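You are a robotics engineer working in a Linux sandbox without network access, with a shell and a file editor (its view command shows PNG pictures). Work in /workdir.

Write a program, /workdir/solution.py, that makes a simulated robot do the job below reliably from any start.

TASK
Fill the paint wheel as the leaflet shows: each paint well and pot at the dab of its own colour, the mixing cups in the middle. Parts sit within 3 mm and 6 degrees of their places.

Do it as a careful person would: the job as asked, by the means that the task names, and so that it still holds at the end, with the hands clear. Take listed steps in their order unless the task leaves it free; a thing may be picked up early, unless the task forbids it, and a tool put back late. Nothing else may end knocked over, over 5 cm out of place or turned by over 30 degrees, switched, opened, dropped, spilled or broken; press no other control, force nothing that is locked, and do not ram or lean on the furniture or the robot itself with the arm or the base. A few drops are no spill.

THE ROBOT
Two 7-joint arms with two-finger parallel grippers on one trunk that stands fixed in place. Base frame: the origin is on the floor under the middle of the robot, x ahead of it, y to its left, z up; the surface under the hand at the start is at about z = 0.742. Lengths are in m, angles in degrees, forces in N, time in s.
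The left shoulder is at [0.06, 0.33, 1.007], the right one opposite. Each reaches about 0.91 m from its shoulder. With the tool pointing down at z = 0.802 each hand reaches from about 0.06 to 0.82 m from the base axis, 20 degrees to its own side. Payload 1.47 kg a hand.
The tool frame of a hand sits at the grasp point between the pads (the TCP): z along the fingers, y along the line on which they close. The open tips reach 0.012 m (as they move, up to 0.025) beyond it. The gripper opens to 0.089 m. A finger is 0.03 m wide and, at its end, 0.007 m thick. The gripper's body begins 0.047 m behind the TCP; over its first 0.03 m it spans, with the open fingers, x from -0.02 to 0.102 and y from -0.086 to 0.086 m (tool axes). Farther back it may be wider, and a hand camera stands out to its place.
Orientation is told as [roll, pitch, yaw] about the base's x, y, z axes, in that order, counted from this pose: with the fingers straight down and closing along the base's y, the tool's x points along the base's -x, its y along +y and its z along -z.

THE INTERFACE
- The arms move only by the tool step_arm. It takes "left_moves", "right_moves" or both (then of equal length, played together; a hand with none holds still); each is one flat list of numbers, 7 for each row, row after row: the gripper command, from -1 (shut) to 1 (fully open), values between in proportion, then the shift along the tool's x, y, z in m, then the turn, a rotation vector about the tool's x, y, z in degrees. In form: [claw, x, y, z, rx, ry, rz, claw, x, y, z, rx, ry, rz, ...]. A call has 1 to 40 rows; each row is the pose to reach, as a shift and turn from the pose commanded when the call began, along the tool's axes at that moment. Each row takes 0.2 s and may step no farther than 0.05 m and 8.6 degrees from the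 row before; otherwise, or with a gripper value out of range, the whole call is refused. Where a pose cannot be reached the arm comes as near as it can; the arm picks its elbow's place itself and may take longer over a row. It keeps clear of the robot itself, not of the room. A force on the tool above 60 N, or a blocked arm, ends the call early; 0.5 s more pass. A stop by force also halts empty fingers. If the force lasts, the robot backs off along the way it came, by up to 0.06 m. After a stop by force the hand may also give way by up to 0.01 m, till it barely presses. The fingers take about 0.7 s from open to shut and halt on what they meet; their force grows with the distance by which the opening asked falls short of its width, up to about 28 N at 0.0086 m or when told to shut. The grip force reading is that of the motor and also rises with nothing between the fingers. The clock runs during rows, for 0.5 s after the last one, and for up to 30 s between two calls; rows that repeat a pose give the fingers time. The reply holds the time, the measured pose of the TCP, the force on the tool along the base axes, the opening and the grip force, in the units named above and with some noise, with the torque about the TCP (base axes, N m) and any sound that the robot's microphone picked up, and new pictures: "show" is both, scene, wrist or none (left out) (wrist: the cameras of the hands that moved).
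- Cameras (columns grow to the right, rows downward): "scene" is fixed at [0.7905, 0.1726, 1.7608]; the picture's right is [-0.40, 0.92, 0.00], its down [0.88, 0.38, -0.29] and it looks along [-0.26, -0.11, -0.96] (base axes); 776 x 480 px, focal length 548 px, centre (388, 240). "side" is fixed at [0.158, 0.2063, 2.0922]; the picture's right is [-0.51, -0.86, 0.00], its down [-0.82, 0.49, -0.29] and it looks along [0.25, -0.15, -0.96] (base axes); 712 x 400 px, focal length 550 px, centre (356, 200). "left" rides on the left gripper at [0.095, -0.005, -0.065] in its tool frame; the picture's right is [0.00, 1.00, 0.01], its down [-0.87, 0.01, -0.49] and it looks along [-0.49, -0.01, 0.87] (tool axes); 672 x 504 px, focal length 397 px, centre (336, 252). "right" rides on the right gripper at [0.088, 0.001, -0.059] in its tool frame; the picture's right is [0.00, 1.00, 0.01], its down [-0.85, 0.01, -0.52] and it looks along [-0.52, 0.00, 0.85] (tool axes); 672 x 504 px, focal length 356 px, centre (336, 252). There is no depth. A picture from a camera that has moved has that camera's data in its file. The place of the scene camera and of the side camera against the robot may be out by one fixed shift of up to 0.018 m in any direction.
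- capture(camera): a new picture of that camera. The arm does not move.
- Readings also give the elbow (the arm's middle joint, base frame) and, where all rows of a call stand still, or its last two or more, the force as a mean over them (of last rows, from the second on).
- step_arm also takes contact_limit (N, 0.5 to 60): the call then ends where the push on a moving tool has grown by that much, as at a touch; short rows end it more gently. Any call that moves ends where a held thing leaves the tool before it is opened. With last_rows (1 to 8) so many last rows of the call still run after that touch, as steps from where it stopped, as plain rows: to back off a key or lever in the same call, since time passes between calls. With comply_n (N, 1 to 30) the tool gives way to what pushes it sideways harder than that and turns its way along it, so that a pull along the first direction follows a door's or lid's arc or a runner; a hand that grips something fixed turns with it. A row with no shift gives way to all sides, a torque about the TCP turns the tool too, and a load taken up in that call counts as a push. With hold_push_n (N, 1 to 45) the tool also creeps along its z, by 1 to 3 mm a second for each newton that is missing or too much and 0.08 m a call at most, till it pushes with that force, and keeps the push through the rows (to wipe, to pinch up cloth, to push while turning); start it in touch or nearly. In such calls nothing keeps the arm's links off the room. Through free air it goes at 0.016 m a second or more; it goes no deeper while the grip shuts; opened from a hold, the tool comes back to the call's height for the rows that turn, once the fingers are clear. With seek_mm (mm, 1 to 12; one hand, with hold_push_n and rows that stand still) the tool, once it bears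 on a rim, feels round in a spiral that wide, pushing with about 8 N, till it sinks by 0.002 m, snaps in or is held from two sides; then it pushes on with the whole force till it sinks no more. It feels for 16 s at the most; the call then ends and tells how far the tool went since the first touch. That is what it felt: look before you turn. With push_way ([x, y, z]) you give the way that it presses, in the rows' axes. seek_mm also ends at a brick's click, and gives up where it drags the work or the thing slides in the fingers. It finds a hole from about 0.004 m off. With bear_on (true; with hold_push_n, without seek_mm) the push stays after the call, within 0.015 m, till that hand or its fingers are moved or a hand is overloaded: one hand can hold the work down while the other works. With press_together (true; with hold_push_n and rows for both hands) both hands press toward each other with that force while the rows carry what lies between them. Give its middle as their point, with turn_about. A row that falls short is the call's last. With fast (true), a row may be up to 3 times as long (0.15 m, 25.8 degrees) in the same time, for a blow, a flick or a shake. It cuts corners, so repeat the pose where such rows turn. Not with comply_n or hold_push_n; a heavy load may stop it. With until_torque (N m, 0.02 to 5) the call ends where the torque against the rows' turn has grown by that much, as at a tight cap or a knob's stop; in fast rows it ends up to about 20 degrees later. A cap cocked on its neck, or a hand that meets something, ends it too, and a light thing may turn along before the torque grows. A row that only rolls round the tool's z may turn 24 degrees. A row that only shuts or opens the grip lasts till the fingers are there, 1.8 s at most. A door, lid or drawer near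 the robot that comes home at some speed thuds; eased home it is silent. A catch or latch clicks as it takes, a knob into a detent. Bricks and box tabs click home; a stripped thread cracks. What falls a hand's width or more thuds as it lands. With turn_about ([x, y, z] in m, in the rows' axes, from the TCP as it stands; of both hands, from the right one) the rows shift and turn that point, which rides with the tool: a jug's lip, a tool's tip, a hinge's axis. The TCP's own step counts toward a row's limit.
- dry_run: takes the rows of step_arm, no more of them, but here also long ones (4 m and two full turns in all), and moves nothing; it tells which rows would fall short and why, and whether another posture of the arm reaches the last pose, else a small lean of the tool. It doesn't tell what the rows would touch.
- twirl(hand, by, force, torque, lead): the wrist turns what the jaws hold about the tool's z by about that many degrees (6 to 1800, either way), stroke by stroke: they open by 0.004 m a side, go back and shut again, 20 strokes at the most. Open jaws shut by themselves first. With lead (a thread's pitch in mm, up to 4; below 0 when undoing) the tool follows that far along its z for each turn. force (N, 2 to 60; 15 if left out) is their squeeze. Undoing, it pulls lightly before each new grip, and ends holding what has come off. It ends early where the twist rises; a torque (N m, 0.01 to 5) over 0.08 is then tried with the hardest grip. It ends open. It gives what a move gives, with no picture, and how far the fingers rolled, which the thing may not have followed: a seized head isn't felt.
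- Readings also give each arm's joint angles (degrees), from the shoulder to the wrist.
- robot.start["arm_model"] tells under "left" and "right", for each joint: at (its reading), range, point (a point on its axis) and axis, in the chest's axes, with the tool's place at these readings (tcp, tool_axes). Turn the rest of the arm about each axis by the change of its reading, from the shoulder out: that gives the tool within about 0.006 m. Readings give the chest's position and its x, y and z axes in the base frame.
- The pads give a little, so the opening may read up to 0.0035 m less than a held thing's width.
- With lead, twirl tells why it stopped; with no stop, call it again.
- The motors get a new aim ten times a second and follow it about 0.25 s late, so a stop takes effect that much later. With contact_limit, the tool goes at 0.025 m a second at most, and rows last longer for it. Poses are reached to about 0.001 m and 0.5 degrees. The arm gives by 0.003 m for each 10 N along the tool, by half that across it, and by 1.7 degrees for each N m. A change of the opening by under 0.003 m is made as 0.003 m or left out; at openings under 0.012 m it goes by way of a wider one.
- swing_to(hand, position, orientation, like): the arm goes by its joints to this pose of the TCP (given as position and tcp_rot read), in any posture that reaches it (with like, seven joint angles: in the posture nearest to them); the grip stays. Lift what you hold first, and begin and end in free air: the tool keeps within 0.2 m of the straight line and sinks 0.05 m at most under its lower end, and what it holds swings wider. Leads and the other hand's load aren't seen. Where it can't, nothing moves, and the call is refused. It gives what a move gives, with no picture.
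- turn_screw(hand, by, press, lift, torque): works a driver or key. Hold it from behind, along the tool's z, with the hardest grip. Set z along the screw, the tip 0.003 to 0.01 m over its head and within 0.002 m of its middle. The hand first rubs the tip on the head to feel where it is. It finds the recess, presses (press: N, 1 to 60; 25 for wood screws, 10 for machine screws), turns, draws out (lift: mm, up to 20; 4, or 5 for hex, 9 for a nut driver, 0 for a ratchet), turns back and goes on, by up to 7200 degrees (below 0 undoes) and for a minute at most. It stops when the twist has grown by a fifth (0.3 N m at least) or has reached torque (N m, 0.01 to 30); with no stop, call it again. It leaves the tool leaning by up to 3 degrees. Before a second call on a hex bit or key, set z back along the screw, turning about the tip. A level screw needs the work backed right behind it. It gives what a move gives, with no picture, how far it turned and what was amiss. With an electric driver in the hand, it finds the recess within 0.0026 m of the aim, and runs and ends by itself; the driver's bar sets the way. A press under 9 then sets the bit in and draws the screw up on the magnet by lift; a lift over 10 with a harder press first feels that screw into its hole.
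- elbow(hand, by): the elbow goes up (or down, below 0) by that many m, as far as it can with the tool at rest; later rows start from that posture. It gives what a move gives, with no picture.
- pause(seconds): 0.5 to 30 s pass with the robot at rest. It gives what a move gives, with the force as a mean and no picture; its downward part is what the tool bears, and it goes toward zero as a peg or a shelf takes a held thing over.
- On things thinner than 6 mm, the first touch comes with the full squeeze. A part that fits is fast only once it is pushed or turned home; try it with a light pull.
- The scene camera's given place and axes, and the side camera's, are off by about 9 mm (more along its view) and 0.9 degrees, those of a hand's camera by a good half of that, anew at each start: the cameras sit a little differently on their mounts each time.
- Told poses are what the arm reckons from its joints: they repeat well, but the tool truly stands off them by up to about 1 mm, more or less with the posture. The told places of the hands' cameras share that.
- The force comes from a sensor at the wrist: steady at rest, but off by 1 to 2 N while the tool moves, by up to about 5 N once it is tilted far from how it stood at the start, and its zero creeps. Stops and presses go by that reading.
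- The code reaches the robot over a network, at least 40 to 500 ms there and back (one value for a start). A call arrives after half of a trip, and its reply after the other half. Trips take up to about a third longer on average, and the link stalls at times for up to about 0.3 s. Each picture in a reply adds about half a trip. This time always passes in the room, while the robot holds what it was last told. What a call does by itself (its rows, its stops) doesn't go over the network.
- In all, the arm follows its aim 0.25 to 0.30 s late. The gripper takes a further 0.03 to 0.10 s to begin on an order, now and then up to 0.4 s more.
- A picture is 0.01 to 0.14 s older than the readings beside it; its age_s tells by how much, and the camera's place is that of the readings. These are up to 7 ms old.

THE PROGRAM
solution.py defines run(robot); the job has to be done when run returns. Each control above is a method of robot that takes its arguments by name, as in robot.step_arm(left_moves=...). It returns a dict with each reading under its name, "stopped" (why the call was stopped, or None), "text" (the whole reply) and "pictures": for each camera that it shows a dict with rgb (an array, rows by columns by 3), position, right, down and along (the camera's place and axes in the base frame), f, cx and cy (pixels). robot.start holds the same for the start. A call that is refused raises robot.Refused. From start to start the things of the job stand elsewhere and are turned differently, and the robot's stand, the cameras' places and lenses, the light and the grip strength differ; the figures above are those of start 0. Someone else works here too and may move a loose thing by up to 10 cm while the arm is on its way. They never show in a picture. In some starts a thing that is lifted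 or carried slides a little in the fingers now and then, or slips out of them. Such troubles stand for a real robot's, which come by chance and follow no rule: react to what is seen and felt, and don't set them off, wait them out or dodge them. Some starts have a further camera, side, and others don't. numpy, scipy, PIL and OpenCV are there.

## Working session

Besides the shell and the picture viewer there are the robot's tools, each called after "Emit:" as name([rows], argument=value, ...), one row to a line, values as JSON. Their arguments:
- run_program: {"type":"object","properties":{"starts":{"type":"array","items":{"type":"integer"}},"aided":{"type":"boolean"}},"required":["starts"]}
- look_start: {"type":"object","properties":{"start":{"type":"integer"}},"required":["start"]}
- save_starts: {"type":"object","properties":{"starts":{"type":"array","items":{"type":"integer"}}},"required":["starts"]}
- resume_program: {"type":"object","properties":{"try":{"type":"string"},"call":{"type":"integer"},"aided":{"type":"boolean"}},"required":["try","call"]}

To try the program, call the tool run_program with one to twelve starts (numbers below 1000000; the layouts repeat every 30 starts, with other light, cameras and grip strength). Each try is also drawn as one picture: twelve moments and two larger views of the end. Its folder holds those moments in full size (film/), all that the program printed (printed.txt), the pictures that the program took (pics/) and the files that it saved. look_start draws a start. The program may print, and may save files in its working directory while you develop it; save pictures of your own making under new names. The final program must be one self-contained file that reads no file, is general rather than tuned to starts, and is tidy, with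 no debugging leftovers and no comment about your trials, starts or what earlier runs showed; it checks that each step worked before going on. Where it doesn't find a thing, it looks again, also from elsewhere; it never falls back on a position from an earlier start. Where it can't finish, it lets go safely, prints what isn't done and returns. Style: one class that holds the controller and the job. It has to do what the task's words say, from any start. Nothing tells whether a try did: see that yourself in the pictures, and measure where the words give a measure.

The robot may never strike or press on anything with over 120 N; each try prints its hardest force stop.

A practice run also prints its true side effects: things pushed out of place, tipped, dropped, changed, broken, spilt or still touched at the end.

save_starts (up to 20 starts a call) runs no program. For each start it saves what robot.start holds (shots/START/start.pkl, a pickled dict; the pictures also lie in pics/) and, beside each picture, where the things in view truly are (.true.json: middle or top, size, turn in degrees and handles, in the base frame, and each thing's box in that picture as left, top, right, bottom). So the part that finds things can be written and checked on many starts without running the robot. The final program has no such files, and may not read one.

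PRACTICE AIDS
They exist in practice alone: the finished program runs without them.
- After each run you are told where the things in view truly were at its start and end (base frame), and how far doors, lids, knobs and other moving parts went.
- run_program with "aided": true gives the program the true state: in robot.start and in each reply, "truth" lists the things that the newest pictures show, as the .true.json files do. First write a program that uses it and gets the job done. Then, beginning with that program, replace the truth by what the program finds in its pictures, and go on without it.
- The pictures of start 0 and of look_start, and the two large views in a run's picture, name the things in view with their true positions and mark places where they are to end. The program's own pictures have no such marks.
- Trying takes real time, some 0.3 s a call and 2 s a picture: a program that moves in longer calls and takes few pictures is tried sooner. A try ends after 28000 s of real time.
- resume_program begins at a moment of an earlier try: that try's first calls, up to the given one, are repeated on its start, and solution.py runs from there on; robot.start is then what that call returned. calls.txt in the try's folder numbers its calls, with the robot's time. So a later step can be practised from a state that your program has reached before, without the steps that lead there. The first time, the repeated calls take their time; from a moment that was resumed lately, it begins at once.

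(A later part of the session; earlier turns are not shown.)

```bash
cd /workdir; cat src/20_parts.py
```

```text
    # ------------------------------------------------------------------ the parts

    def rim_guesses(self, view, low, high, ground):
        """Kinds and poses of outlines that look like the rim of a part standing on the ground."""
        step, border = 0.00125, 24
        grid = self.sheet(low - border * step, high + border * step, ground + 0.021 * self.scale, step)
        pixels = self.project(view, grid)
        pale = cv2.GaussianBlur(self.sample(view.pale, pixels), (0, 0), 0.6)
        shown = cv2.erode(self.sample(view.clear, pixels), np.ones((5, 5))) > 0.99
        gap = np.clip(1.8 * (view.place[2] - ground) / view.focal / step, 2.0, 3.5)
        layers = []
        for way in self.toward(np.arange(12) * 15.0) * gap:
            sides = [cv2.warpAffine(pale, np.float32([[1, 0, k * way[1]], [0, 1, k * way[0]]]), pale.shape[::-1])
                     for k in (-1, 1)]
            ridge = shown * (0.3 * np.clip((pale - np.max(sides, 0)) / 0.04, 0, 1)
                             + 0.7 * np.clip((pale - np.mean(sides, 0)) / 0.05, 0, 1))
            layers.append(np.maximum(ridge, 0.6 * cv2.dilate(ridge, np.ones((3, 3)))))
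        guesses = []
        for kind in HALF:
            points, normals = self.outline(kind, 20)
            yaws = np.arange(0, 180, 6.0) if kind == "well" else np.zeros(1)
            scores = np.stack([self.shifted_mean(
                [layers[k] for k in np.round((self.bearing(normals) + yaw) / 15).astype(int) % 12],
                (points @ self.turn(yaw * UP).T)[:, :2] * self.scale / step, border) for yaw in yaws])
            score = scores.max(0)
            peaks = np.argwhere((score > 0.45) & (score == cv2.dilate(score, np.ones((17, 17)))))
            for row, column in sorted(peaks, key=lambda peak: -score[tuple(peak)])[:60]:
                ray = grid[row + border, column + border] - view.place
                top = view.place + ray * (ground + HEIGHT[kind] * self.scale - view.place[2]) / ray[2]
                guesses.append((kind, (top, self.turn(yaws[scores[:, row, column].argmax()] * UP))))
        return guesses

    def over_plate(self, points, margin=0.0):
        local = (points - self.wheel[0]) @ self.wheel[1]
        return abs(local[..., :2]).max(-1) < PLATE_HALF * self.scale + margin

    def on_table(self, part):
        """Whether a part stands flat on the bare table."""
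        return self.tilt(part.pose[1]) < 4 and part.pose[0][2] < self.table + HEIGHT[part.kind] * self.scale + 0.003

    def on_leaflet(self, view, point):
        """Whether the leaflet lies in the view's line of sight to the point."""
        return self.leaflet_gap(np.linspace(point, view.place, 80)).min() < 0

    def colour_of(self, view, kind, pose):
        """The colour inside a rim, against the rim's own white."""
        points, _ = self.outline(kind)
        inside = pose[0] + np.vstack([points * 0.35, points * 0.55]) * self.scale @ pose[1].T
        inside = inside[self.sees(view, inside)]
        rim = pose[0] + self.rim_model(kind)[:2].mean(0) @ pose[1].T
        rim = rim[self.sees(view, rim)]
        if len(inside) < 8 or len(rim) < 8:
            return None
        paint, white = (self.sample(view.rgb, self.project(view, spots)) / self.cast[view.camera]
                        for spots in (inside, rim))
        light = 0.68 + 0.32 * pose[1][2, 2]
        return np.median(paint, 0) / light / (np.percentile(white.mean(1), 75) + 1)

    def parts_in(self, view, low, high):
        """The parts that stand upright on the table within these bounds."""
        found = []
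        known = [(part.kind, part.pose) for part in self.located() if self.on_table(part)]
        for kind, pose in self.rim_guesses(view, low, high, self.table) + known:
            if self.over_plate(pose[0]) or not self.sees(view, pose[0]) or self.on_leaflet(view, pose[0]):
                continue
            fit = self.fit([view], self.rim_model(kind), pose, (0.003, 0.003, 0.0001, 0.1, 0.1, 6))
            colour = self.colour_of(view, kind, fit.pose)
            if fit.quality > 0.62 and fit.shown > 0.6 and colour is not None:
                distance = np.linalg.norm(fit.pose[0] - view.place)
                found.append(Record(kind=kind, pose=fit.pose, colour=colour, quality=fit.quality,
                                    weight=fit.agreeing * view.focal / distance))
        kept = []
        for each in sorted(found, key=lambda each: -each.weight):
            if all(np.linalg.norm(each.pose[0] - other.pose[0]) > 0.024 for other in kept):
                kept.append(each)
        return kept

    def gather(self, finds):
        """Joins the finds of several views into parts, the best attested first."""
        groups = []
        for find in sorted(finds, key=lambda find: -find.weight):
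            near = [group for group in groups if np.linalg.norm(group[0].pose[0] - find.pose[0]) < 0.018]
            if near:
                near[0].append(find)
            else:
                groups.append([find])
        parts = []
        for group in groups:
            kind = max(HALF, key=lambda kind: sum(find.weight for find in group if find.kind == kind))
            group = [find for find in group if find.kind == kind]
            parts.append(Record(kind=kind, pose=group[0].pose, colours=[find.colour for find in group],
                                support=sum(find.quality ** 2 for find in group)))
        return sorted(parts, key=lambda part: -part.support)

    def colour_misfit(self, name, colours):
        """How unlike a paint these colours are, allowing for shade and glare."""
        glare = np.array([0.0, 0.05, 0.12, 0.25])[:, None, None]
        paint = np.array(PAINTS[name][2] if name in PAINTS else CUP_COLOUR)
        difference = np.log(np.array(colours) + 0.1) - np.log(np.hypot(paint, 2 * glare) + 0.1)
        shade = difference.mean(-1, keepdims=True)
        misfits = (((difference - shade) ** 2).sum(-1, keepdims=True) + 0.3 * shade ** 2 + 0.04 * glare).min(0)
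        return np.sqrt(misfits).mean()

    def suits(self, part, colours):
        """Whether the colours are about as near to a part's own as to that of any other."""
        misfits = {each.name: self.colour_misfit(each.name, colours) for each in self.parts if each.kind == part.kind}
        return misfits[part.name] < min(misfits.values()) + 0.06

    def located(self):
        return [part for part in self.parts if part.pose]

    def update_parts(self, views, low=SPACE_LOW, high=SPACE_HIGH):
        """Follows the loose parts that the views show, also moved ones; returns them."""
        finds = self.gather([find for view in views for find in self.parts_in(view, low, high)])
        loose = [part for part in self.parts if not part.seat]
        missed = [not part.pose or any(self.sees(view, part.pose[0]) for view in views) for part in loose]
        costs = np.ones((len(loose), len(finds)))
        for row, column in np.ndindex(costs.shape):
            part, find = loose[row], finds[column]
            away = np.linalg.norm(find.pose[0] - part.pose[0]) if part.pose else 0.05
            if part.kind == find.kind and away < 0.012:
                costs[row, column] = away - 1
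            elif part.kind == find.kind and away < 0.13 and missed[row]:
                costs[row, column] = 2 * self.colour_misfit(part.name, find.colours) + away + 0.2 / find.support
        seen = []
        for row, column in zip(*linear_sum_assignment(np.minimum(costs, 1))):
            if costs[row, column] < 0.9:
                loose[row].pose = finds[column].pose
                seen.append(loose[row])
        return seen

    def tumbled_guesses(self, views, kind, place):
        """Poses of any tilt near a place at which the views show a part's edges round plain faces; the best first."""
        step, border = 0.0025, 12
        grid = self.sheet(place[:2] - 0.15, place[:2] + 0.15, self.table, step)
        grid = grid + np.arange(-0.022, 0.08, step)[:, None, None, None] * UP
        middles, field = grid[(slice(border, -border),) * 3], self.edge_field(views, grid)
        tilts = np.array([self.turn(bearing * UP) @ self.turn((tilt, 0, 0)) for tilt in np.linspace(0, 90, 8)
                          for bearing in np.arange(0, 359, 360 / (1 + int(27 * np.sin(np.radians(tilt)))))])
        layers = [self.edge_strength(field, way) for way in tilts[:, :, 2]]
        spins = self.turn(np.arange(0, 180 if kind == "well" else 1, 15.0)[:, None] * UP)
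        rotations, body = (tilts[:, None] @ spins).reshape(-1, 3, 3), self.body_model(kind)
        eyes = self.unit(np.array([view.place for view in views]) - place)
        best, chosen = np.zeros(middles.shape[:3], np.float32), np.zeros(middles.shape[:3], int)
        for index, rotation in enumerate(rotations):
            edges, faces = (item @ rotation.T for item in body)
            edges = edges[:, ((edges[2:] @ eyes.T).max(0) > 0).mean(1) > 0.6]
            faces = faces[0, faces[1, :, 2] > 0.5]
            score = (self.shifted_mean([layers[k] for k in abs(edges[1] @ tilts[:, :, 2].T).argmax(1)],
                                       np.roll(edges[0], 1, 1) / step, border)
                     * self.shifted_mean([field.plain] * len(faces), np.roll(faces, 1, 1) / step, border))
            chosen[score > best] = index
            best = np.maximum(best, score)
        best *= (self.kit_gap(middles, None) > 0.003) & (self.room_gap(middles + 0.03 * UP) > 0.005)
        peaks = map(tuple, np.argwhere((best > 0.05) & (best == ndimage.maximum_filter(best, 3))))
        return [Record(score=best[peak], pose=(middles[peak] + rotations[chosen[peak], :, 2] * HEIGHT[kind] / 2,
                                               rotations[chosen[peak]]))
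                for peak in sorted(peaks, key=lambda peak: -best[peak])[:120]]

    def facing(self, views, pose, least):
        """The views that look onto the top of a part, with at least this cosine."""
        return [view for view in views if self.unit(view.place - pose[0]) @ pose[1][:, 2] > least]

    def colours_of(self, views, kind, pose):
        colours = [self.colour_of(view, kind, pose) for view in self.facing(views, pose, 0.4)]
        return [colour for colour in colours if colour is not None]

    def find_tumbled(self, views, part, place):
        """The pose of a part that may lie any way up near a place, by its rim or else its silhouette; or None."""
        guesses, slack = self.tumbled_guesses(views, part.kind, place), (0.003, 0.003, 0.003, 8, 8, 8)
        fits = [self.fit(self.facing(views, guess.pose, 0.15), self.rim_model(part.kind), guess.pose, slack)
                for guess in guesses if len(self.facing(views, guess.pose, 0.15)) > 1]
        for fit in sorted(fits, key=lambda fit: -fit.agreeing):
            colours = self.colours_of(views, part.kind, fit.pose)
            if fit.quality > 0.62 and fit.agreeing > 45 and colours and self.suits(part, colours):
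                return fit.pose
        for pose in [guess.pose for guess in guesses if guess.score > 0.23]:
            for _ in range(2):
                pose = self.fit(views, [self.edge_model(part.kind, pose, view.place) for view in views], pose, slack).pose
            for face in pose, self.upended(part.kind, pose):
                colours = self.colours_of(views, part.kind, face)
                if colours and np.median(colours, 0).min() > 0.87:
                    return self.upended(part.kind, face)
                if colours and self.suits(part, colours):
                    return face
        return None
```

```bash
cd /workdir; cat src/30_room.py src/40_arm.py src/50_motion.py
```

```text
    # ------------------------------------------------------------------ the room

    def leaflet_points(self, sideways, upward):
        """Points of the leaflet in its own frame, by fractions of its half width and length."""
        run, rise = self.toward(LEAFLET_SLOPE)[:2] * LEAFLET_LENGTH
        return self.combinations(sideways, upward) @ np.array([(0, LEAFLET_WIDTH / 2, 0), (run, 0, rise)])

    def find_leaflet(self, views):
        """Finds the leaflet behind the wheel by its four edges."""
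        step, border = 0.004, 66
        low, high = self.wheel[0][:2] + (0.08, -0.3), self.wheel[0][:2] + (0.36, 0.3)
        grid = self.sheet(low - border * step, high + border * step, self.table, step)
        level, sloping = self.unit(self.leaflet_points([1], [0])[0]), self.unit(self.leaflet_points([0], [1])[0])
        pieces = [(self.leaflet_points(np.linspace(-0.95, 0.95, 12), [end]), level) for end in (0, 1)]
        pieces += [(self.leaflet_points((-1, 1), [height]), sloping) for height in np.linspace(0.05, 0.95, 8)]
        layers = []
        for points, way in pieces:
            layers += [self.edge_strength(self.edge_field(views, grid + points[0, 2] * UP), way)] * len(points)
        points, best = np.vstack([points for points, _ in pieces]), 0.0
        for rotation in self.turn(np.arange(-30, 31.0)[:, None] * UP):
            score = self.shifted_mean(layers, (points @ rotation.T)[:, :2] / step, border)
            row, column = np.unravel_index(score.argmax(), score.shape)
            if score.max() > best:
                best, self.leaflet = score.max(), (grid[row + border, column + border], rotation)

    def leaflet_hull(self):
        """Points round the leaflet and its stand."""
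        face = self.leaflet_points((-1.04, 1.04), (-0.02, 1.03))
        return self.leaflet[0] + np.vstack([face, face * (1.5, 1, 0)]) @ self.leaflet[1].T

    def unexplained(self, view):
        """The view's mask without the wheel, the leaflet and the known parts."""
        mask = view.clear.copy()
        edge = (-PLATE_HALF, PLATE_HALF)
        self.blot(view, mask, self.on_wheel(self.combinations(edge, edge, (-PLATE_HEIGHT, 0))))
        self.blot(view, mask, self.leaflet_hull())
        for part in self.located():
            self.blot(view, mask, self.hull(part.kind, part.pose, 0.003))
        return cv2.erode(mask, np.ones((9, 9)))

    def table_lines(self, views, masks, side, operation):
        """Lines on one side of the wheel, as bearing and distance, and how well each is marked."""
        step, low, patch = 0.004, np.array([0.1, -1.2]), np.ones((9, 9))
        grid = self.sheet(low, (1.6, 1.2), self.table, step)
        marked, seen = np.zeros((2,) + grid.shape[:2], np.float32)
        for view, mask in zip(views, masks):
            pixels = self.project(view, grid)
            shown = cv2.erode(self.sample(mask, pixels), patch) > 0.99
            pale = cv2.GaussianBlur(self.sample(view.pale, pixels), (0, 0), 0.8)
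            marked += shown * np.clip(operation(pale, patch), 0, 1)
            seen += shown
        lines = self.combinations(side + np.arange(-22, 22, 0.5), np.arange(-0.6, 1.5, step))
        away = self.toward(lines[:, 0]) @ self.wheel[0] + lines[:, 1]
        lines, away = lines[away > 0.17], away[away > 0.17]
        normals = self.toward(lines[:, :1])
        spots = self.wheel[0] - away[:, None, None] * normals + np.linspace(-0.4, 0.4, 60)[:, None] * np.cross(UP, normals)
        cells = ((spots[..., :2] - low) / step)[..., ::-1]
        return lines, away, self.sample(marked, cells).sum(1) / (self.sample(seen, cells).sum(1) + 15)

    def find_table_bounds(self, views, masks):
        """Finds the table's front edge and the dark seams at the walls, and blots them from the masks."""
        def blot_strip(line, depths):
            strip = self.combinations(np.array(depths) - line[1], np.linspace(-1.5, 1.5, 61), [self.table])
            for view, mask in zip(views, masks):
                self.blot(view, mask, strip @ self.turn(line[0] * UP).T)

        lines, away, score = self.table_lines(
            views, masks, 0, lambda pale, patch: cv2.morphologyEx(pale, cv2.MORPH_GRADIENT, patch[:4, :4]) / 0.1 - 1)
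        line = lines[(score - away).argmax()]
        self.front = self.toward(line[0]), line[1]
        blot_strip(line, (-1.5, 0.015))
        self.walls = []
        for side in (90, 180, 270):
            lines, away, score = self.table_lines(
                views, masks, side, lambda pale, patch: cv2.morphologyEx(pale, cv2.MORPH_BLACKHAT, patch) / 0.06 - 0.3)
            line = lines[score.argmax()]
            if score.max() > 0.36:
                self.walls.append((self.toward(line[0]), line[1]))
                blot_strip(line, (-0.022, 0.018))

    def silhouettes(self, view, mask):
        """Where a view shows sharp edges inside the mask, or the space between such edges."""
        logs = cv2.GaussianBlur(np.log(view.rgb + 30), (0, 0), 1.2)
        slopes = np.dstack([cv2.Sobel(logs - cv2.GaussianBlur(logs, (0, 0), 3), -1, k, 1 - k) for k in (0, 1)])
        energy = cv2.GaussianBlur((slopes ** 2).sum(2), (0, 0), 1.2)
        edges = (energy > 8 * np.percentile(energy, 35) + 0.001) & (mask > 0)
        edges &= energy > 0.3 * cv2.dilate(energy, np.ones((9, 9)))
        _, labels, stats, _ = cv2.connectedComponentsWithStats(edges.astype(np.uint8))
        edges &= stats[labels, cv2.CC_STAT_AREA] > 25
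        radius = 0.075 * view.focal / (view.place[2] - self.table - 0.12)
        plain = cv2.distanceTransform(np.uint8(~edges), cv2.DIST_L2, cv2.DIST_MASK_PRECISE) > radius
        return np.float32(cv2.distanceTransform(np.uint8(~plain), cv2.DIST_L2, cv2.DIST_MASK_PRECISE) > radius + 1)

    def find_tall_things(self, views, masks):
        """Carves the space over the table down to what stands there."""
        grid = self.sheet(SPACE_LOW, SPACE_HIGH, self.table, CELL)
        silhouettes = [self.silhouettes(view, mask) for view, mask in zip(views, masks)]
        standing = (self.room_gap(grid) > 0.01) & (self.edge_gap(grid) > 0.01) & (self.kit_gap(grid, None) > 0.015)
        solid = np.zeros(grid.shape[:2] + (int((TALLEST + 0.14) / CELL),), bool)
        for level in range(1, int(TALLEST / CELL)):
            points, filled, empty = grid[standing] + level * CELL * UP, 0, 0
            for view, mask, silhouette in zip(views, masks, silhouettes):
                pixels = self.project(view, points)
                covered = self.sample(silhouette, pixels) > 0.5
                filled = filled + covered
                empty = empty + ~covered * (0.6 * self.sample(mask, pixels) + 0.4 * self.sample(view.clear, pixels))
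            standing[standing] = (filled >= 1.5 * empty) & (filled >= 2 * (level == 1))
            solid[..., level] = standing
        labels, count = ndimage.label(solid[..., 5])
        self.set_tall(solid & (np.bincount(labels[solid[..., 9]], minlength=count + 1) > 3)[labels][..., None])

    def set_tall(self, solid):
        """Keeps the distance from each cell over the table to the solid ones."""
        self.tall = (ndimage.distance_transform_edt(~solid) - 0.5) * CELL if solid.any() else np.ones(solid.shape)

    # ------------------------------------------------------------------ the arms' shape

    def tool(self, hand):
        """The measured place and axes of a hand's tool."""
        turned = Rotation.from_euler("xyz", self.reading[hand + "_tcp_rot"], degrees=True).as_matrix()
        return np.array(self.reading[hand + "_position"], float), turned * (-1, 1, -1)

    def leaning(self, poses):
        return self.turn(np.stack([poses[..., 4], -poses[..., 3], np.zeros_like(poses[..., 3])], -1))

    def tool_axes(self, poses):
        return self.leaning(poses) @ self.turn(poses[..., 5:] * UP) * (1, -1, -1)

    def pose_from(self, place, axes, heading):
        """The poses with these places and tool axes, on the full turn nearest to the heading."""
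        poses = np.concatenate([place, self.unit(axes[..., :2, 2]) * self.tilt(-axes)[..., None], 0 * place[..., :1]], -1)
        ahead = np.einsum("...ji,...j->...i", self.leaning(poses), axes[..., 0])
        poses[..., 5] = heading + self.wrap(self.bearing(ahead) - heading)
        return poses

    def hand_pose(self, hand):
        """The measured pose; the last joint tells which full turn the heading is on."""
        place, axes = self.tool(hand)
        twist = HANDS[hand] * self.reading[hand + "_joint angles"][6]
        return self.pose_from(place, axes, self.bearing(place - self.shoulder[hand]) + twist)

    @staticmethod
    def tip_length(opening):
        """How far the finger tips reach beyond the TCP."""
        return np.sqrt(0.055 ** 2 - (opening / 2 - 0.009) ** 2) - 0.0299

    def finger_boxes(self, hand):
        place, axes = self.tool(hand)
        opening = self.reading[hand + "_opening"]
        box = self.combinations((-0.0165, 0.0165), (opening / 2 - 0.0003, opening / 2 + 0.014),
                                (-0.04, self.tip_length(opening) + 0.002))
        return [place + box * (1, side, 1) @ axes.T for side in (-1, 1)]

    def finger_points(self, openings):
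        """Points on the ends of both fingers, in tool axes, for each opening."""
        side, x, outer, back = self.combinations((-1, 1), np.array([-1, -0.6, -0.3, 0, 0.3, 0.6, 1]) * FINGER_HALF_WIDTH,
                                                 (0.2, 1), (0, 0.004, 0.009, 0.015, 0.022)).T
        thickness = FINGER_THICKNESS * np.where((back > 0.008) & (abs(x) < 0.01), 2, 1)
        openings = openings[:, None]
        return np.stack([x + 0 * openings, side * (openings / 2 + outer * thickness),
                         self.tip_length(openings) - back], -1)

    def camera_line(self, hand):
        """The place of a hand's camera and its line of sight, in tool axes."""
        place, axes = self.tool(hand)
        picture = self.robot.start["pictures"][hand]
        return (np.array(picture["position"]) - place) @ axes, np.array(picture["along"]) @ axes

    def posture(self, hand, poses):
        """The arm at each pose with its elbow up, and the degrees that its joints have to spare."""
        axes = self.tool_axes(poses)
        along = axes[..., 2]
        flange = poses[:, :3] - HAND_LENGTH * along
        forearm = self.unit((flange - self.shoulder[hand]) * (1, 1, 0))
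        for _ in range(4):
            offset = self.unit(forearm - (forearm * along).sum(1, keepdims=True) * along)
            wrist = flange - WRIST_OFFSET * offset
            span = np.linalg.norm(wrist - self.shoulder[hand], axis=1, keepdims=True)
            line = (wrist - self.shoulder[hand]) / span
            hinge = self.unit(np.cross(UP, line))
            ahead = np.clip((span ** 2 + UPPER_ARM ** 2 - FOREARM ** 2) / (2 * span), -UPPER_ARM, UPPER_ARM)
            elbow = self.shoulder[hand] + ahead * line + np.sqrt(UPPER_ARM ** 2 - ahead ** 2) * np.cross(line, hinge)
            chord, bend = self.unit(wrist - elbow), np.radians(FOREARM_BEND)
            forearm = np.cos(bend) * chord + np.sin(bend) * np.cross(hinge, chord)
        outward = self.bearing(line)
        swing = self.wrap(self.bearing(np.einsum("nji,nj->ni", self.leaning(poses), offset)) - outward)
        twist = poses[:, 5] - outward - swing
        flex = np.degrees(np.arccos(np.clip((forearm * along).sum(1), -1, 1)))
        spare = np.min([163 - abs(twist), 97 - abs(swing), flex - 9, (flange[:, 0] - 0.22) * 1000,
                        (0.645 - span[:, 0]) * 1000, (span[:, 0] - 0.23) * 1000], 0)
        return Record(place=poses[:, :3], axes=axes, wrist=wrist, elbow=elbow, hinge=hinge,
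                      forearm=forearm, twist=twist, spare=spare)

    def arm_balls(self, hand, arm):
        """Middles and radii of balls that hold the arm in each of the postures."""
        eye, sight = self.camera_in_hand[hand]
        balls = np.vstack([HAND_BALLS, np.r_[eye - 0.016 * sight, 0.025]])
        flange = arm.place - HAND_LENGTH * arm.axes[..., 2]
        knuckle = self.unit(np.cross(arm.forearm, arm.axes[..., 2]))
        outer = HANDS[hand] * arm.hinge
        links = [((flange + arm.wrist) / 2 + 0.01 * arm.axes[..., 2], 0.05),
                 (arm.wrist + 0.03 * knuckle, 0.052), (arm.wrist - 0.03 * knuckle, 0.052),
                 (arm.wrist - 0.09 * arm.forearm, 0.07), (arm.wrist - 0.18 * arm.forearm, 0.06),
                 (arm.wrist - 0.27 * arm.forearm + 0.03 * outer, 0.075),
                 (arm.elbow, 0.065), (arm.elbow + 0.065 * outer, 0.062),
                 ((arm.elbow + self.shoulder[hand]) / 2, 0.07)]
        middles = np.concatenate([arm.place[:, None] + np.einsum("nij,kj->nki", arm.axes, balls[:, :3]),
                                  np.stack([middle for middle, _ in links], 1)], 1)
        return middles, np.r_[balls[:, 3], [radius for _, radius in links]]

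    def chain(self, hand, joints):
        """The arm at these joint angles, in the form of posture, with its Jacobian."""
        model = self.arm_model[hand]
        turns = self.turn(self.unit(np.array(model["axis"])) * (joints - np.array(model["at"]))[:, None])
        rotation, shift, points, axes = np.eye(3), self.chest, [], []
        for point, axis, turn in zip(np.array(model["point"]), np.array(model["axis"]), turns):
            points.append(rotation @ point + shift)
            axes.append(rotation @ axis)
            shift, rotation = shift + rotation @ (point - turn @ point), rotation @ turn
        points, axes, place = np.array(points), np.array(axes), rotation @ model["tcp"] + shift
        return Record(place=place[None], axes=(rotation @ np.array(model["tool_axes"]).T)[None],
                      wrist=points[4:5], elbow=points[3:4], hinge=axes[3:4],
                      forearm=axes[4:5] * np.sign(axes[4] @ (points[4] - points[3])),
                      jacobian=np.vstack([np.cross(axes, place - points).T, axes.T]))

    def present_balls(self, hand):
        middles, radii = self.arm_balls(hand, self.chain(hand, np.array(self.reading[hand + "_joint angles"])))
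        return middles[0], radii

    # ------------------------------------------------------------------ moving

    @staticmethod
    def outside(first, second):
        """The distance from a corner, given the distances from its two faces."""
        return np.where((first > 0) & (second > 0), np.hypot(first, second), np.maximum(first, second))

    def leaflet_gap(self, points):
        behind, beside, above = np.moveaxis((points - self.leaflet[0]) @ self.leaflet[1], -1, 0)
        run, rise = self.toward(LEAFLET_SLOPE)[:2]
        wedge = np.maximum(above * run - behind * rise, above - LEAFLET_LENGTH * rise)
        return self.outside(abs(beside) - LEAFLET_WIDTH / 2, wedge)

    def room_gap(self, points):
        """How far points lie from the walls, the leaflet and the tall things on the table."""
        cells = np.moveaxis(points - np.r_[SPACE_LOW, self.table], -1, 0) / CELL
        gaps = [ndimage.map_coordinates(self.tall, cells, order=1, cval=1.0)]
        gaps += [points @ normal + distance for normal, distance in self.walls]
        if self.leaflet:
            gaps.append(self.leaflet_gap(points))
        return np.min(gaps, 0)

    def edge_gap(self, points):
        """How far points lie behind the table's front edge."""
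        return points @ self.front[0] + self.front[1]

    def bottle_gap(self, points, cap):
        """How far points lie from a bottle whose cap is at this place."""
        return self.outside(np.linalg.norm((points - cap)[..., :2], axis=-1) - BOTTLE_RADIUS, (points - cap)[..., 2])

    def kit_gap(self, points, but):
        """How far points lie from the wheel and from all parts but one."""
        blocks = [(part.kind, part.pose, 0.0) for part in self.located() if part is not but]
        blocks += [(seat.kind, (self.on_wheel(seat.middle + WALL_HEIGHT * UP), self.seated_pose(seat)[1]),
                    PLAY + WALL_WIDTH) for seat in self.seats]
        local = (points - self.wheel[0]) @ self.wheel[1]
        gap = self.outside(abs(local[..., :2]).max(-1) - PLATE_HALF * self.scale, local[..., 2])
        flat = points.reshape(-1, 3)[:, :2]
        low, high = flat.min(0) - 0.04, flat.max(0) + 0.04
        for kind, (top, rotation), grow in blocks:
            if (low < top[:2]).all() and (top[:2] < high).all():
                x, y, z = np.moveaxis((points - top) @ rotation, -1, 0)
                length, width = np.array(HALF[kind]) * self.scale + grow
                beside = self.outside(abs(x) - length, abs(y) - width) if kind == "well" else np.hypot(x, y) - length
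                gap = np.minimum(gap, self.outside(beside, 3 * z if grow else z))
        return gap

    def freedom(self, hand, poses, gripping=False):
        """The gap round the arm at each pose, and what it has to spare in joints and height.

        For a grip, the other arm counts as parked and the hand may come down between the parts.
        """
        arm, other = self.posture(hand, poses), self.other(hand)
        middles, radii = self.arm_balls(hand, arm)
        if gripping:
            others = self.arm_balls(other, self.posture(other, self.rest_pose(other)[None]))[0][0]
            headroom = middles[:, 1:, 2] - self.table
            low = (headroom - radii[1:] < 0.06) & (arm.spare > 0)[:, None]
            if low.any():
                headroom[low] = np.minimum(headroom[low] - 0.01, self.kit_gap(middles[:, 1:][low], None))
            headroom -= radii[1:]
        else:
            others = self.present_balls(other)[0]
            raised = self.over_plate(middles, 0.02) if self.wheel else True
            headroom = middles[..., 2] - radii - self.table - self.scale * (HEIGHT["cup"] + PLATE_HEIGHT * raised)
        to_other = (cdist(middles.reshape(-1, 3), others) - radii).min(1).reshape(middles.shape[:2])
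        return Record(gap=(np.minimum(self.room_gap(middles), to_other - 0.02) - radii).min(1),
                      spare=np.minimum(arm.spare, 1000 * headroom.min(1) - 3), twist=arm.twist)

    @staticmethod
    def other(hand):
        return "left" if hand == "right" else "right"

    @staticmethod
    def line(start, goal, stride=1.0):
        """The poses that follow start on the straight way to goal, one for each row."""
        count = int(np.linalg.norm((goal - start) / ROW) / stride) + 1
        return np.linspace(start, goal, count + 1)[1:]

    def route(self, hand, start, goal):
        """Poses along a short way that keeps clear of everything, or None."""
        ends = np.array([start, goal])
        at_ends = self.freedom(hand, ends)

        def free(poses, margin):
            away, room = cdist(poses / ROW, ends / ROW), self.freedom(hand, poses)
            return ((room.gap > np.minimum(margin, (at_ends.gap - 0.002 + 0.1 * margin * away).min(1)))
                    & (room.spare > np.minimum(0, (at_ends.spare - 2 + away).min(1))))

        for count, margin in ((0, 0.035), (150, 0.035), (400, 0.015)):
            nodes = start + self.random.uniform(-0.2, 1.2, (count, 1)).clip(0, 1) * (goal - start)
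            nodes += self.random.uniform(0, 1, (count, 1)) * self.random.normal(
                (-0.04, 0, 0.14, 0, 0, 0), (0.1, 0.1, 0.08, 14, 14, 35), (count, 6))
            nodes = np.vstack([ends, nodes[free(nodes, margin)]]) if count else ends
            lengths = cdist(nodes / ROW, nodes / ROW) + 1
            for _ in range(3 * count + 1):
                total, before = dijkstra(lengths, indices=0, return_predecessors=True)
                if np.isinf(total[1]):
                    break
                node, legs = 1, []
                while node and free(self.line(nodes[before[node]], nodes[node], 0.4), margin).all():
                    legs.insert(0, self.line(nodes[before[node]], nodes[node]))
                    node = before[node]
                if not node:
                    return np.vstack(legs)
                lengths[before[node], node] = lengths[node, before[node]] = 0
        return None

    def step(self, hand, poses, **options):
        """Leads the tool through the poses in one call; tells whether it got to the last one."""
        place, axes = self.tool(hand)
        rows = np.column_stack([np.full(len(poses), 2 * self.jaws[hand] / FULL_OPENING - 1),
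                                (poses[:, :3] - place) @ axes,
                                Rotation.from_matrix(axes.T @ self.tool_axes(poses)).as_rotvec(degrees=True)])
        self.reading = self.robot.step_arm(**{hand + "_moves": rows.ravel().tolist()}, **options)
        return not self.reading["stopped"] and np.linalg.norm(self.tool(hand)[0] - poses[-1, :3]) < 0.009

    def set_jaws(self, hand, opening):
        self.jaws[hand] = min(opening, FULL_OPENING)
        self.step(hand, np.array([self.hand_pose(hand)] * 2))

    def solve_joints(self, hand, joints, target, movable=1):
        """Joint angles near the given ones that put the tool where the target arm has it."""
        for _ in range(30):
            arm = self.chain(hand, joints)
            error = np.r_[target.place[0] - arm.place[0],
                          Rotation.from_matrix(target.axes[0] @ arm.axes[0].T).as_rotvec()]
            slopes = arm.jacobian * movable
            change = slopes.T @ np.linalg.solve(slopes @ slopes.T + 1e-4 * np.eye(6), error)
            joints = joints + np.degrees(change).clip(-8, 8)
            if abs(change).max() < 1e-4:
                break
        return joints

    def joint_gap(self, hand, joints):
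        """How far the arm stays from the room at these joint angles."""
        middles, radii = self.arm_balls(hand, self.chain(hand, joints))
        return (np.minimum(self.room_gap(middles), middles[..., 2] - self.table - 0.03) - radii).min()

    def raise_elbow(self, hand, allowed=0.018):
        """Brings an elbow that has drifted aside back over the line from shoulder to wrist."""
        joints = np.array(self.reading[hand + "_joint angles"], float)
        now = self.chain(hand, joints)
        outward = -HANDS[hand] * self.bearing(now.wrist[0] - self.shoulder[hand])
        goal = self.solve_joints(hand, np.r_[outward, joints[1], 0, joints[3:]], now, (1, 1, 0, 1, 1, 1, 1))
        if np.linalg.norm(self.chain(hand, goal).elbow - now.elbow) < allowed and abs(joints[2]) < 25:
            return
        for stage in np.linspace(joints, goal, int(abs(goal - joints).max() / 40) + 2)[1:]:
            stage = self.solve_joints(hand, stage, now).clip(-168, 168)
            gaps = [self.joint_gap(hand, each) for each in np.linspace(joints, stage, 7)]
            if min(gaps) < min(gaps[0] - 0.012, 0.005):
                return
            orientation = Rotation.from_matrix(self.chain(hand, stage).axes[0] * (-1, 1, -1))
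            with suppress(self.robot.Refused):
                self.reading = self.robot.swing_to(
                    hand=hand, position=self.reading[hand + "_position"],
                    orientation=orientation.as_euler("xyz", degrees=True).tolist(), like=stage.tolist())
            joints = np.array(self.reading[hand + "_joint angles"], float)

    def safe_rows(self, hand, poses):
        """How many of the poses the arm can follow before its drifting elbow takes it near the room."""
        joints = np.array(self.reading[hand + "_joint angles"], float)
        for count, (pose, planned) in enumerate(zip(poses, self.freedom(hand, poses).gap)):
            joints = self.solve_joints(hand, joints, self.posture(hand, pose[None]))
            if count and self.joint_gap(hand, joints) < min(0.012, planned - 0.012):
                return count
        return len(poses)

    def travel(self, hand, goal):
        """Takes a hand to a pose by a free way and lets it settle; tells whether it got there."""
        poses = self.route(hand, self.hand_pose(hand), np.asarray(goal, float))
        while poses is not None and len(poses):
            stretch = np.array_split(poses, len(poses) // 14 + 1)[0]
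            count = self.safe_rows(hand, stretch)
            if not self.step(hand, poses[np.r_[:count, count - 1]]):
                return False
            self.raise_elbow(hand, 0.018 if count == len(stretch) else 0.005)
            poses = poses[count:]
        return poses is not None

    def rest_pose(self, hand):
        heading = np.clip(self.hand_pose(hand)[5], -30, 30)
        return np.array([0.42, 0.3 * HANDS[hand], self.table + SURVEY_HEIGHT + 0.02, 0, 0, heading])

    def park(self, hand):
        rest = self.rest_pose(hand)
        return np.linalg.norm((self.hand_pose(hand) - rest) / ROW) < 0.3 or self.travel(hand, rest)
```

```bash
cd /workdir; cat src/60_grips.py; sed -n 1,215p src/70_job.py
```

```text
    # ------------------------------------------------------------------ choosing grips

    def grip_site(self, hand, part, pose):
        """The hand poses that hold a part at this pose, by turn and way, and what each costs."""
        if part.kind == "well":
            turns = np.add.outer((0, 180), (0, CORNER_TURN, 90, 180 - CORNER_TURN)).ravel()
            widths = np.tile((2 * HALF["well"][1], WELL_DIAGONAL, 2 * HALF["well"][0], WELL_DIAGONAL), 2) * self.scale
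            sides = turns % 180
        else:
            turns = np.arange(0, 360, 15.0)
            widths, sides = np.full(len(turns), 2 * HALF[part.kind][0] * self.scale), 0 * turns
        row, way = np.indices((len(turns), len(GRIP_WAYS))).reshape(2, -1)
        (lean, shift, depth), turn, width = GRIP_WAYS[way].T, turns[row], widths[row]
        by_corners = sides[row] % 90 > 0
        axes = self.tool_axes(np.column_stack([np.zeros((len(turn), 3)), self.toward(turn)[:, :2] * lean[:, None], turn]))
        aside = -0.01 * np.clip(lean / 25, -1, 1)
        sunk = (depth * (HEIGHT[part.kind] - WALL_HEIGHT) * self.scale
                - (FINGER_HALF_WIDTH - abs(aside)) * abs(np.sin(np.radians(lean))))
        place = (shift[:, None] * self.toward(turn) - sunk[:, None] * UP
                 - aside[:, None] * axes[..., 0] - self.tip_length(width)[:, None] * axes[..., 2])
        place, axes = pose[0] + place @ pose[1].T, pose[1] @ axes
        poses = self.pose_from(place, axes, 0)
        poses[:, 5] -= 360 * np.round(self.posture(hand, poses).twist / 360)
        covered = (shift == 0) | (lean > 60) | (part.kind == "well") & ~by_corners
        possible = covered & (self.tilt(-axes) < 53) & (self.posture(hand, poses).spare > 0)
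        cost, room = np.full(len(poses), np.inf), np.zeros(len(poses))
        if possible.any():
            low, high = (self.freedom(hand, poses[possible] + up * LIFT, gripping=True) for up in (0, HOVER))
            gap, spare = np.minimum(low.gap, high.gap), np.minimum(low.spare, high.spare)
            cost[possible] = np.where((gap > 0.003) & (spare > 0), 4 * np.maximum(1 - gap / 0.04, 0) ** 2
                                      + 3 * np.maximum(1 - spare / 15, 0) ** 2 + 0.3 * (low.twist / 160) ** 2, np.inf)
            fingers = place[possible, None] + self.finger_points(width[possible] + 0.003) @ axes[possible].transpose(0, 2, 1)
            room[possible] = np.minimum(self.kit_gap(fingers, part), 3 * (fingers[..., 2] - self.table)).min(1)
        cost += (4 * np.maximum(1 - room / 0.005, 0) ** 2 + 0.5 * (lean / 25) ** 2 + 0.2 * (shift / 0.004) ** 2
                 + 2 * (1 - depth) + 2 * by_corners)
        cost[room < 0.0002] = np.inf
        shape = len(turns), len(GRIP_WAYS)
        return Record(poses=poses.reshape(shape + (6,)), cost=cost.reshape(shape), room=room.reshape(shape),
                      width=widths, sides=sides)

    @staticmethod
    def best_move(starts, ends, target):
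        """The cheapest grip of either hand that suits both sites of a move."""
        moves = []
        for hand in HANDS:
            start, end = starts[hand], ends[hand]
            cost = np.where((start.sides[:, None] == end.sides)[..., None], start.cost[:, None] + end.cost, np.inf)
            first, last, way = np.unravel_index(cost.argmin(), cost.shape)
            moves.append(Record(hand=hand, cost=cost.min(), target=target, width=start.width[first],
                                take=start.poses[first, way], take_room=start.room[first, way],
                                leave=end.poses[last, way], leave_room=end.room[last, way]))
        return min(moves, key=lambda move: move.cost)

    def free_spots(self, part, count):
        """Poses on clear table where a part can be set down; a lying one so that it tips upright."""
        spots = self.sheet((0.36, -0.3), (0.7, 0.31), self.table, 0.02).reshape(-1, 3)
        clear = np.min([self.kit_gap(spots, part), self.room_gap(spots) - 0.07, self.edge_gap(spots) - 0.03], 0)
        rotation = self.levelling(part.pose[1], MOST_RIGHTING) @ part.pose[1]
        height = -self.hull(part.kind, (0, rotation))[:, 2].min()
        spots = self.random.choice(spots[clear > min(0.045, clear.max() - 0.004)], count)
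        return [(spot + height * UP, self.turn(self.random.uniform(0, 360) * UP) @ rotation) for spot in spots]

    def plan_move(self, part, seat):
        """How to take a part to its seat, or else to a spot from which a new grip gets it there."""
        def sites(pose):
            return {hand: self.grip_site(hand, part, pose) for hand in HANDS}

        starts, ends = sites(part.pose), sites(self.seated_pose(seat))
        best = self.best_move(starts, ends, self.seated_pose(seat))
        best.seat, total = seat, best.cost
        least = sum(min(site.cost.min() for site in each.values()) for each in (starts, ends))
        if total > least + REGRIP_COST + 1:
            for spot in self.free_spots(part, 40):
                between = sites(spot)
                first, second = self.best_move(starts, between, spot), self.best_move(between, ends, None)
                if first.cost + second.cost + REGRIP_COST < total:
                    best, total, first.seat = first, first.cost + second.cost + REGRIP_COST, None
        best.part, best.cost = part, total
        return best

    # ------------------------------------------------------------------ taking stock

    def survey_views(self, hand):
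        """Views of a hand's side of the table, taken from above everything on it."""
        self.park(self.other(hand))
        self.jaws[hand] = FULL_OPENING
        for x, y, lean, heading in SURVEY:
            if self.travel(hand, (x, HANDS[hand] * y, self.table + SURVEY_HEIGHT, lean, 0, HANDS[hand] * heading)):
                yield self.look(hand)

    def close_views(self, hand, place, twists, leans=(12,)):
        """Views of a place from near by, one for each twist of the hand that there is room for."""
        self.park(self.other(hand))
        self.jaws[hand] = FULL_OPENING
        outward = self.unit((place - self.shoulder[hand]) * (1, 1, 0))
        lean, distance, swerve = self.combinations(np.arange(0, 49, 6), np.arange(0.23, 0.46, 0.03), (0, -25, 25)).T
        eye, sight = self.camera_in_hand[hand]
        for twist, wanted in zip(twists, np.resize(leans, len(twists))):
            poses = np.column_stack([np.zeros((len(lean), 3)), np.outer(lean, outward[:2]),
                                     self.bearing(outward) + HANDS[hand] * twist + swerve])
            axes = self.tool_axes(poses)
            eyes = place - distance[:, None] * (axes @ sight)
            poses[:, :3] = eyes - axes @ eye
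            room = self.freedom(hand, poses)
            cost = (abs(lean - wanted) / 30 + distance / 0.1 + abs(swerve) / 50
                    + 5 * (self.room_gap(np.linspace(place, eyes, 20)[2:]).min(0) < 0))
            cost[(room.gap < 0.02) | (room.spare < 10)] = np.inf
            if np.isfinite(cost.min()) and self.travel(hand, poses[cost.argmin()]):
                yield self.look(hand)

    def take_stock(self):
        """Measures the wheel, the cameras, the parts and what stands round them."""
        views = [self.new_view(hand, self.robot.start["pictures"][hand]) for hand in HANDS]
        for hand in HANDS:
            self.raise_elbow(hand)
            pose = self.hand_pose(hand)
            self.step(hand, self.line(pose, pose + max(self.table + SURVEY_HEIGHT - pose[2], 0) * LIFT))
        for hand in HANDS:
            views += self.survey_views(hand)
            self.park(hand)
        overviews = [self.look(camera) for camera in self.fixed_cameras]
        if not self.spot_wheel(overviews) and not self.spot_wheel(views):
            return False
        sightings = [each for each in map(self.sight_wheel, overviews + views) if each]
        if not sightings:
            return False
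        self.calibrate(sightings)
        for view in views + overviews:
            self.set_mount(view, self.mount[view.camera])
        self.find_leaflet(views + overviews)
        self.update_parts(views)
        for view in overviews:
            self.align_camera(view)
        if len(self.located()) < len(self.parts):
            self.update_parts(views + overviews)
        masks = [self.unexplained(view) for view in views + overviews]
        self.find_table_bounds(views + overviews, masks)
        self.find_tall_things(views + overviews, masks)
        for hand in HANDS:
            close = self.close_views(hand, self.wheel[0], (-90, 0, 90), (12, 24))
            sightings += [each for each in map(self.sight_wheel, close) if each]
        self.calibrate(sightings)
        return True

    def seated(self):
        return [part for part in self.parts if part.seat]

    def follow_wheel(self, view, hidden=()):
        """Updates where the wheel lies on the table; tells whether the view shows it."""
        mask = view.clear.copy()
        for hull in hidden:
            self.blot(view, mask, hull)
        model, slack = self.wheel_model(self.seated()), (0.002, 0.002, 0.0005, 0.1, 0.1, 1)
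        fit = self.fit([view], model, self.wheel, slack, (0.002, 0.0012, 0.0008), [mask])
        if fit.quality < 0.4 or fit.agreeing < 15:
            match = self.match_dabs(view, self.wheel[0], 0.13,
                                    self.bearing(self.wheel[1][:, 0]) + np.arange(-45, 45.1, 1.5), [self.scale])
            fit = self.fit([view], model, match.pose, slack, (0.005, 0.003, 0.002, 0.0008), [mask])
            if fit.quality < 0.4 or fit.agreeing < 60:
                return False
        self.wheel = np.r_[fit.pose[0][:2], self.wheel[0][2]], self.turn(self.bearing(fit.pose[1][:, 0]) * UP)
        for part in self.seated():
            part.pose = self.seated_pose(part.seat)
        return True

    def sits_in(self, view, seat):
        """Whether the view shows a part lying flat in this seat."""
        pose = self.seated_pose(seat)
        fit = self.fit([view], self.rim_model(seat.kind), pose, (0.002, 0.002, 0.002, 4, 4, 3), (0.002, 0.001, 0.0008))
        return fit.quality > 0.55 and self.fills(seat, fit.pose)

    def fills(self, seat, pose):
        return np.linalg.norm(pose[0] - self.seated_pose(seat)[0]) < 0.0025 and self.tilt(pose[1]) < 4

    def nearer_hand(self, place):
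        return min(HANDS, key=lambda hand: np.linalg.norm(place - self.shoulder[hand]))

    @staticmethod
    def lose(part, place):
        part.pose, part.seat, part.lost_at = None, None, place

    def look_round(self, part, place, rounds=LOOKING_ROUNDS):
        """Looks for a part from several sides of a place, however it may lie there."""
        place, views = np.r_[place[:2], self.table + 0.025], []
        for twists, leans, depth in rounds:
            for view in self.close_views(self.nearer_hand(place), place - depth * UP, twists, leans):
                views.append(view)
                self.follow_wheel(view)
            if views and self.place_by(views, part, place):
                return

    def place_by(self, views, part, place):
        """Takes a lost part's pose from views of the place round it; tells whether they show it."""
        self.update_parts(views, place[:2] - 0.15, place[:2] + 0.15)
        upright, part.pose = part.pose, None
        part.pose = self.find_tumbled(views, part, upright[0] if upright else place) or upright
        for seat in self.seats:
            if part.pose and seat.name == part.name and self.fills(seat, part.pose):
                part.seat, part.pose = seat, self.seated_pose(seat)
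        return bool(part.pose)

    def search(self, part):
        """Looks for a lost part: where it was last, then from afar, then all over the table from near by."""
        last = self.wheel[0] if part.lost_at is None else part.lost_at
        self.look_round(part, last)
        if not part.pose:
            for hand in HANDS:
                self.park(hand)
            self.update_parts([self.look(camera) for camera in self.fixed_cameras])
        places = self.sheet((0.41, -0.44), (0.9, 0.45), self.table, 0.22).reshape(-1, 3)
        for place in sorted(places[self.room_gap(places) > 0], key=lambda place: np.linalg.norm(place - last)):
            if not part.pose:
                self.look_round(part, place, LOOKING_ROUNDS[:1])

    # ------------------------------------------------------------------ moving a part

    def still_there(self, hand, part):
        """Whether the hand's camera shows the part, if it faces its top; poses in view are updated."""
        view, top = self.look(hand), part.pose[0]
        if self.unit(view.place - top) @ part.pose[1][:, 2] < 0.25:
            return True
        if not self.on_table(part):
            fit = self.fit([view], self.rim_model(part.kind), part.pose, (0.002, 0.002, 0.0005, 1, 1, 3))
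            part.pose = fit.pose
            return fit.quality > 0.5
        return any(each is part for each in self.update_parts([view], top[:2] - 0.13, top[:2] + 0.13))

    def take(self, move):
        """Picks the move's part up; tells whether the hand holds it."""
        hand, part, before = move.hand, move.part, move.part.pose
        if not self.park(self.other(hand)):
            return False
        self.jaws[hand] = move.width + 0.004 + np.clip(move.take_room, 0.002, 0.012)
        if not self.travel(hand, move.take + HOVER * LIFT):
            return False
        if not self.still_there(hand, part):
            self.lose(part, before[0])
            return False
        shift = part.pose[0] - before[0]
        turn = self.wrap(self.bearing(part.pose[1][:, 0]) - self.bearing(before[1][:, 0]), 180) * (part.kind == "well")
        if np.linalg.norm(shift) > 0.005 or abs(turn) > 5:
            return False
        swivel = self.turn(turn * UP)
        move.take = self.pose_from(part.pose[0] + swivel @ (move.take[:3] - before[0]),
                                   swivel @ self.tool_axes(move.take), move.take[5])
        if (self.step(hand, self.line(self.hand_pose(hand), move.take + 0.025 * LIFT, 0.6))
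                and self.step(hand, self.line(self.hand_pose(hand), move.take, 0.1), contact_limit=5)):
            self.set_jaws(hand, move.width - SQUEEZE)
        place, axes = self.tool(hand)
        move.origin, move.hold = part.pose, ((part.pose[0] - place) @ axes * (1, 0, 1), axes.T @ part.pose[1])
        move.seen = move.hold[0]
        self.lose(part, place)
        if self.holds(move):
            self.held_pose(self.look(hand), move, 0.001, 0.0002)
        else:
            self.set_jaws(hand, max(move.width, self.reading[hand + "_opening"]) + 0.004)
        self.rise(hand)
        return self.holds(move)

    def holds(self, move):
        return self.jaws[move.hand] < move.width and -0.005 < self.reading[move.hand + "_opening"] - move.width < 0.003

    def rise(self, hand):
        pose = self.hand_pose(hand)
        self.step(hand, pose + np.outer((0.004, 0.011, 0.022, 0.042, HOVER, HOVER), LIFT))

    def held_pose(self, view, move, level, downward):
        """Where the held part is, if it may have shifted about that far since the hand's camera last showed it."""
        place, axes = self.tool(move.hand)
        before, rotation = place + axes @ move.seen, axes @ move.hold[1]
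        model = self.edge_model(move.part.kind, (before, rotation), view.place)
        ray, across = self.unit(before - view.place), self.unit(np.cross(axes[:, 1], UP))
        leeway = np.diag((level, level, downward)) ** 2
        doubt = np.linalg.inv(leeway + 0.0003 ** 2 * np.eye(3) + 0.003 ** 2 * np.outer(ray, ray))
        starts = np.vstack([np.outer((0, 0.7, 1.4, 2.1, 2.8), -downward * UP), np.outer((-2, -1, 1, 2), level * across)])
        fits = [self.fit([view], model, (before + start, rotation), (0.0002,) * 3 + (0.1,) * 3, (0.0012, 0.0008),
                         [np.ones_like(view.clear)]) for start in starts]
        shifts = np.array([fit.pose[0] - before for fit in fits])
        shift = shifts[np.argmax([fit.quality for fit in fits] - 0.02 * (shifts @ doubt * shifts).sum(1))]
        move.seen = move.seen + shift @ axes
        move.hold = move.hold[0] + leeway @ doubt @ shift @ axes, move.hold[1]
        return place + axes @ move.hold[0], rotation

    def aim(self, move, held):
        """The hand pose that brings the held part from its present pose to the move's target."""
        place, axes = self.tool(move.hand)
        target, correction = move.target, self.tool_axes(move.leave) @ axes.T
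        if move.seat:
            target, correction = self.seated_pose(move.seat), self.levelling(held[1])
            yaw = self.bearing(target[1][:, 0]) - self.bearing(correction @ held[1][:, 0])
            correction = self.turn(self.wrap(yaw, 180) * (move.part.kind == "well") * UP) @ correction
        return self.pose_from(target[0] + correction @ (place - held[0]), correction @ axes,
                              self.hand_pose(move.hand)[5])

    def lower(self, move):
```

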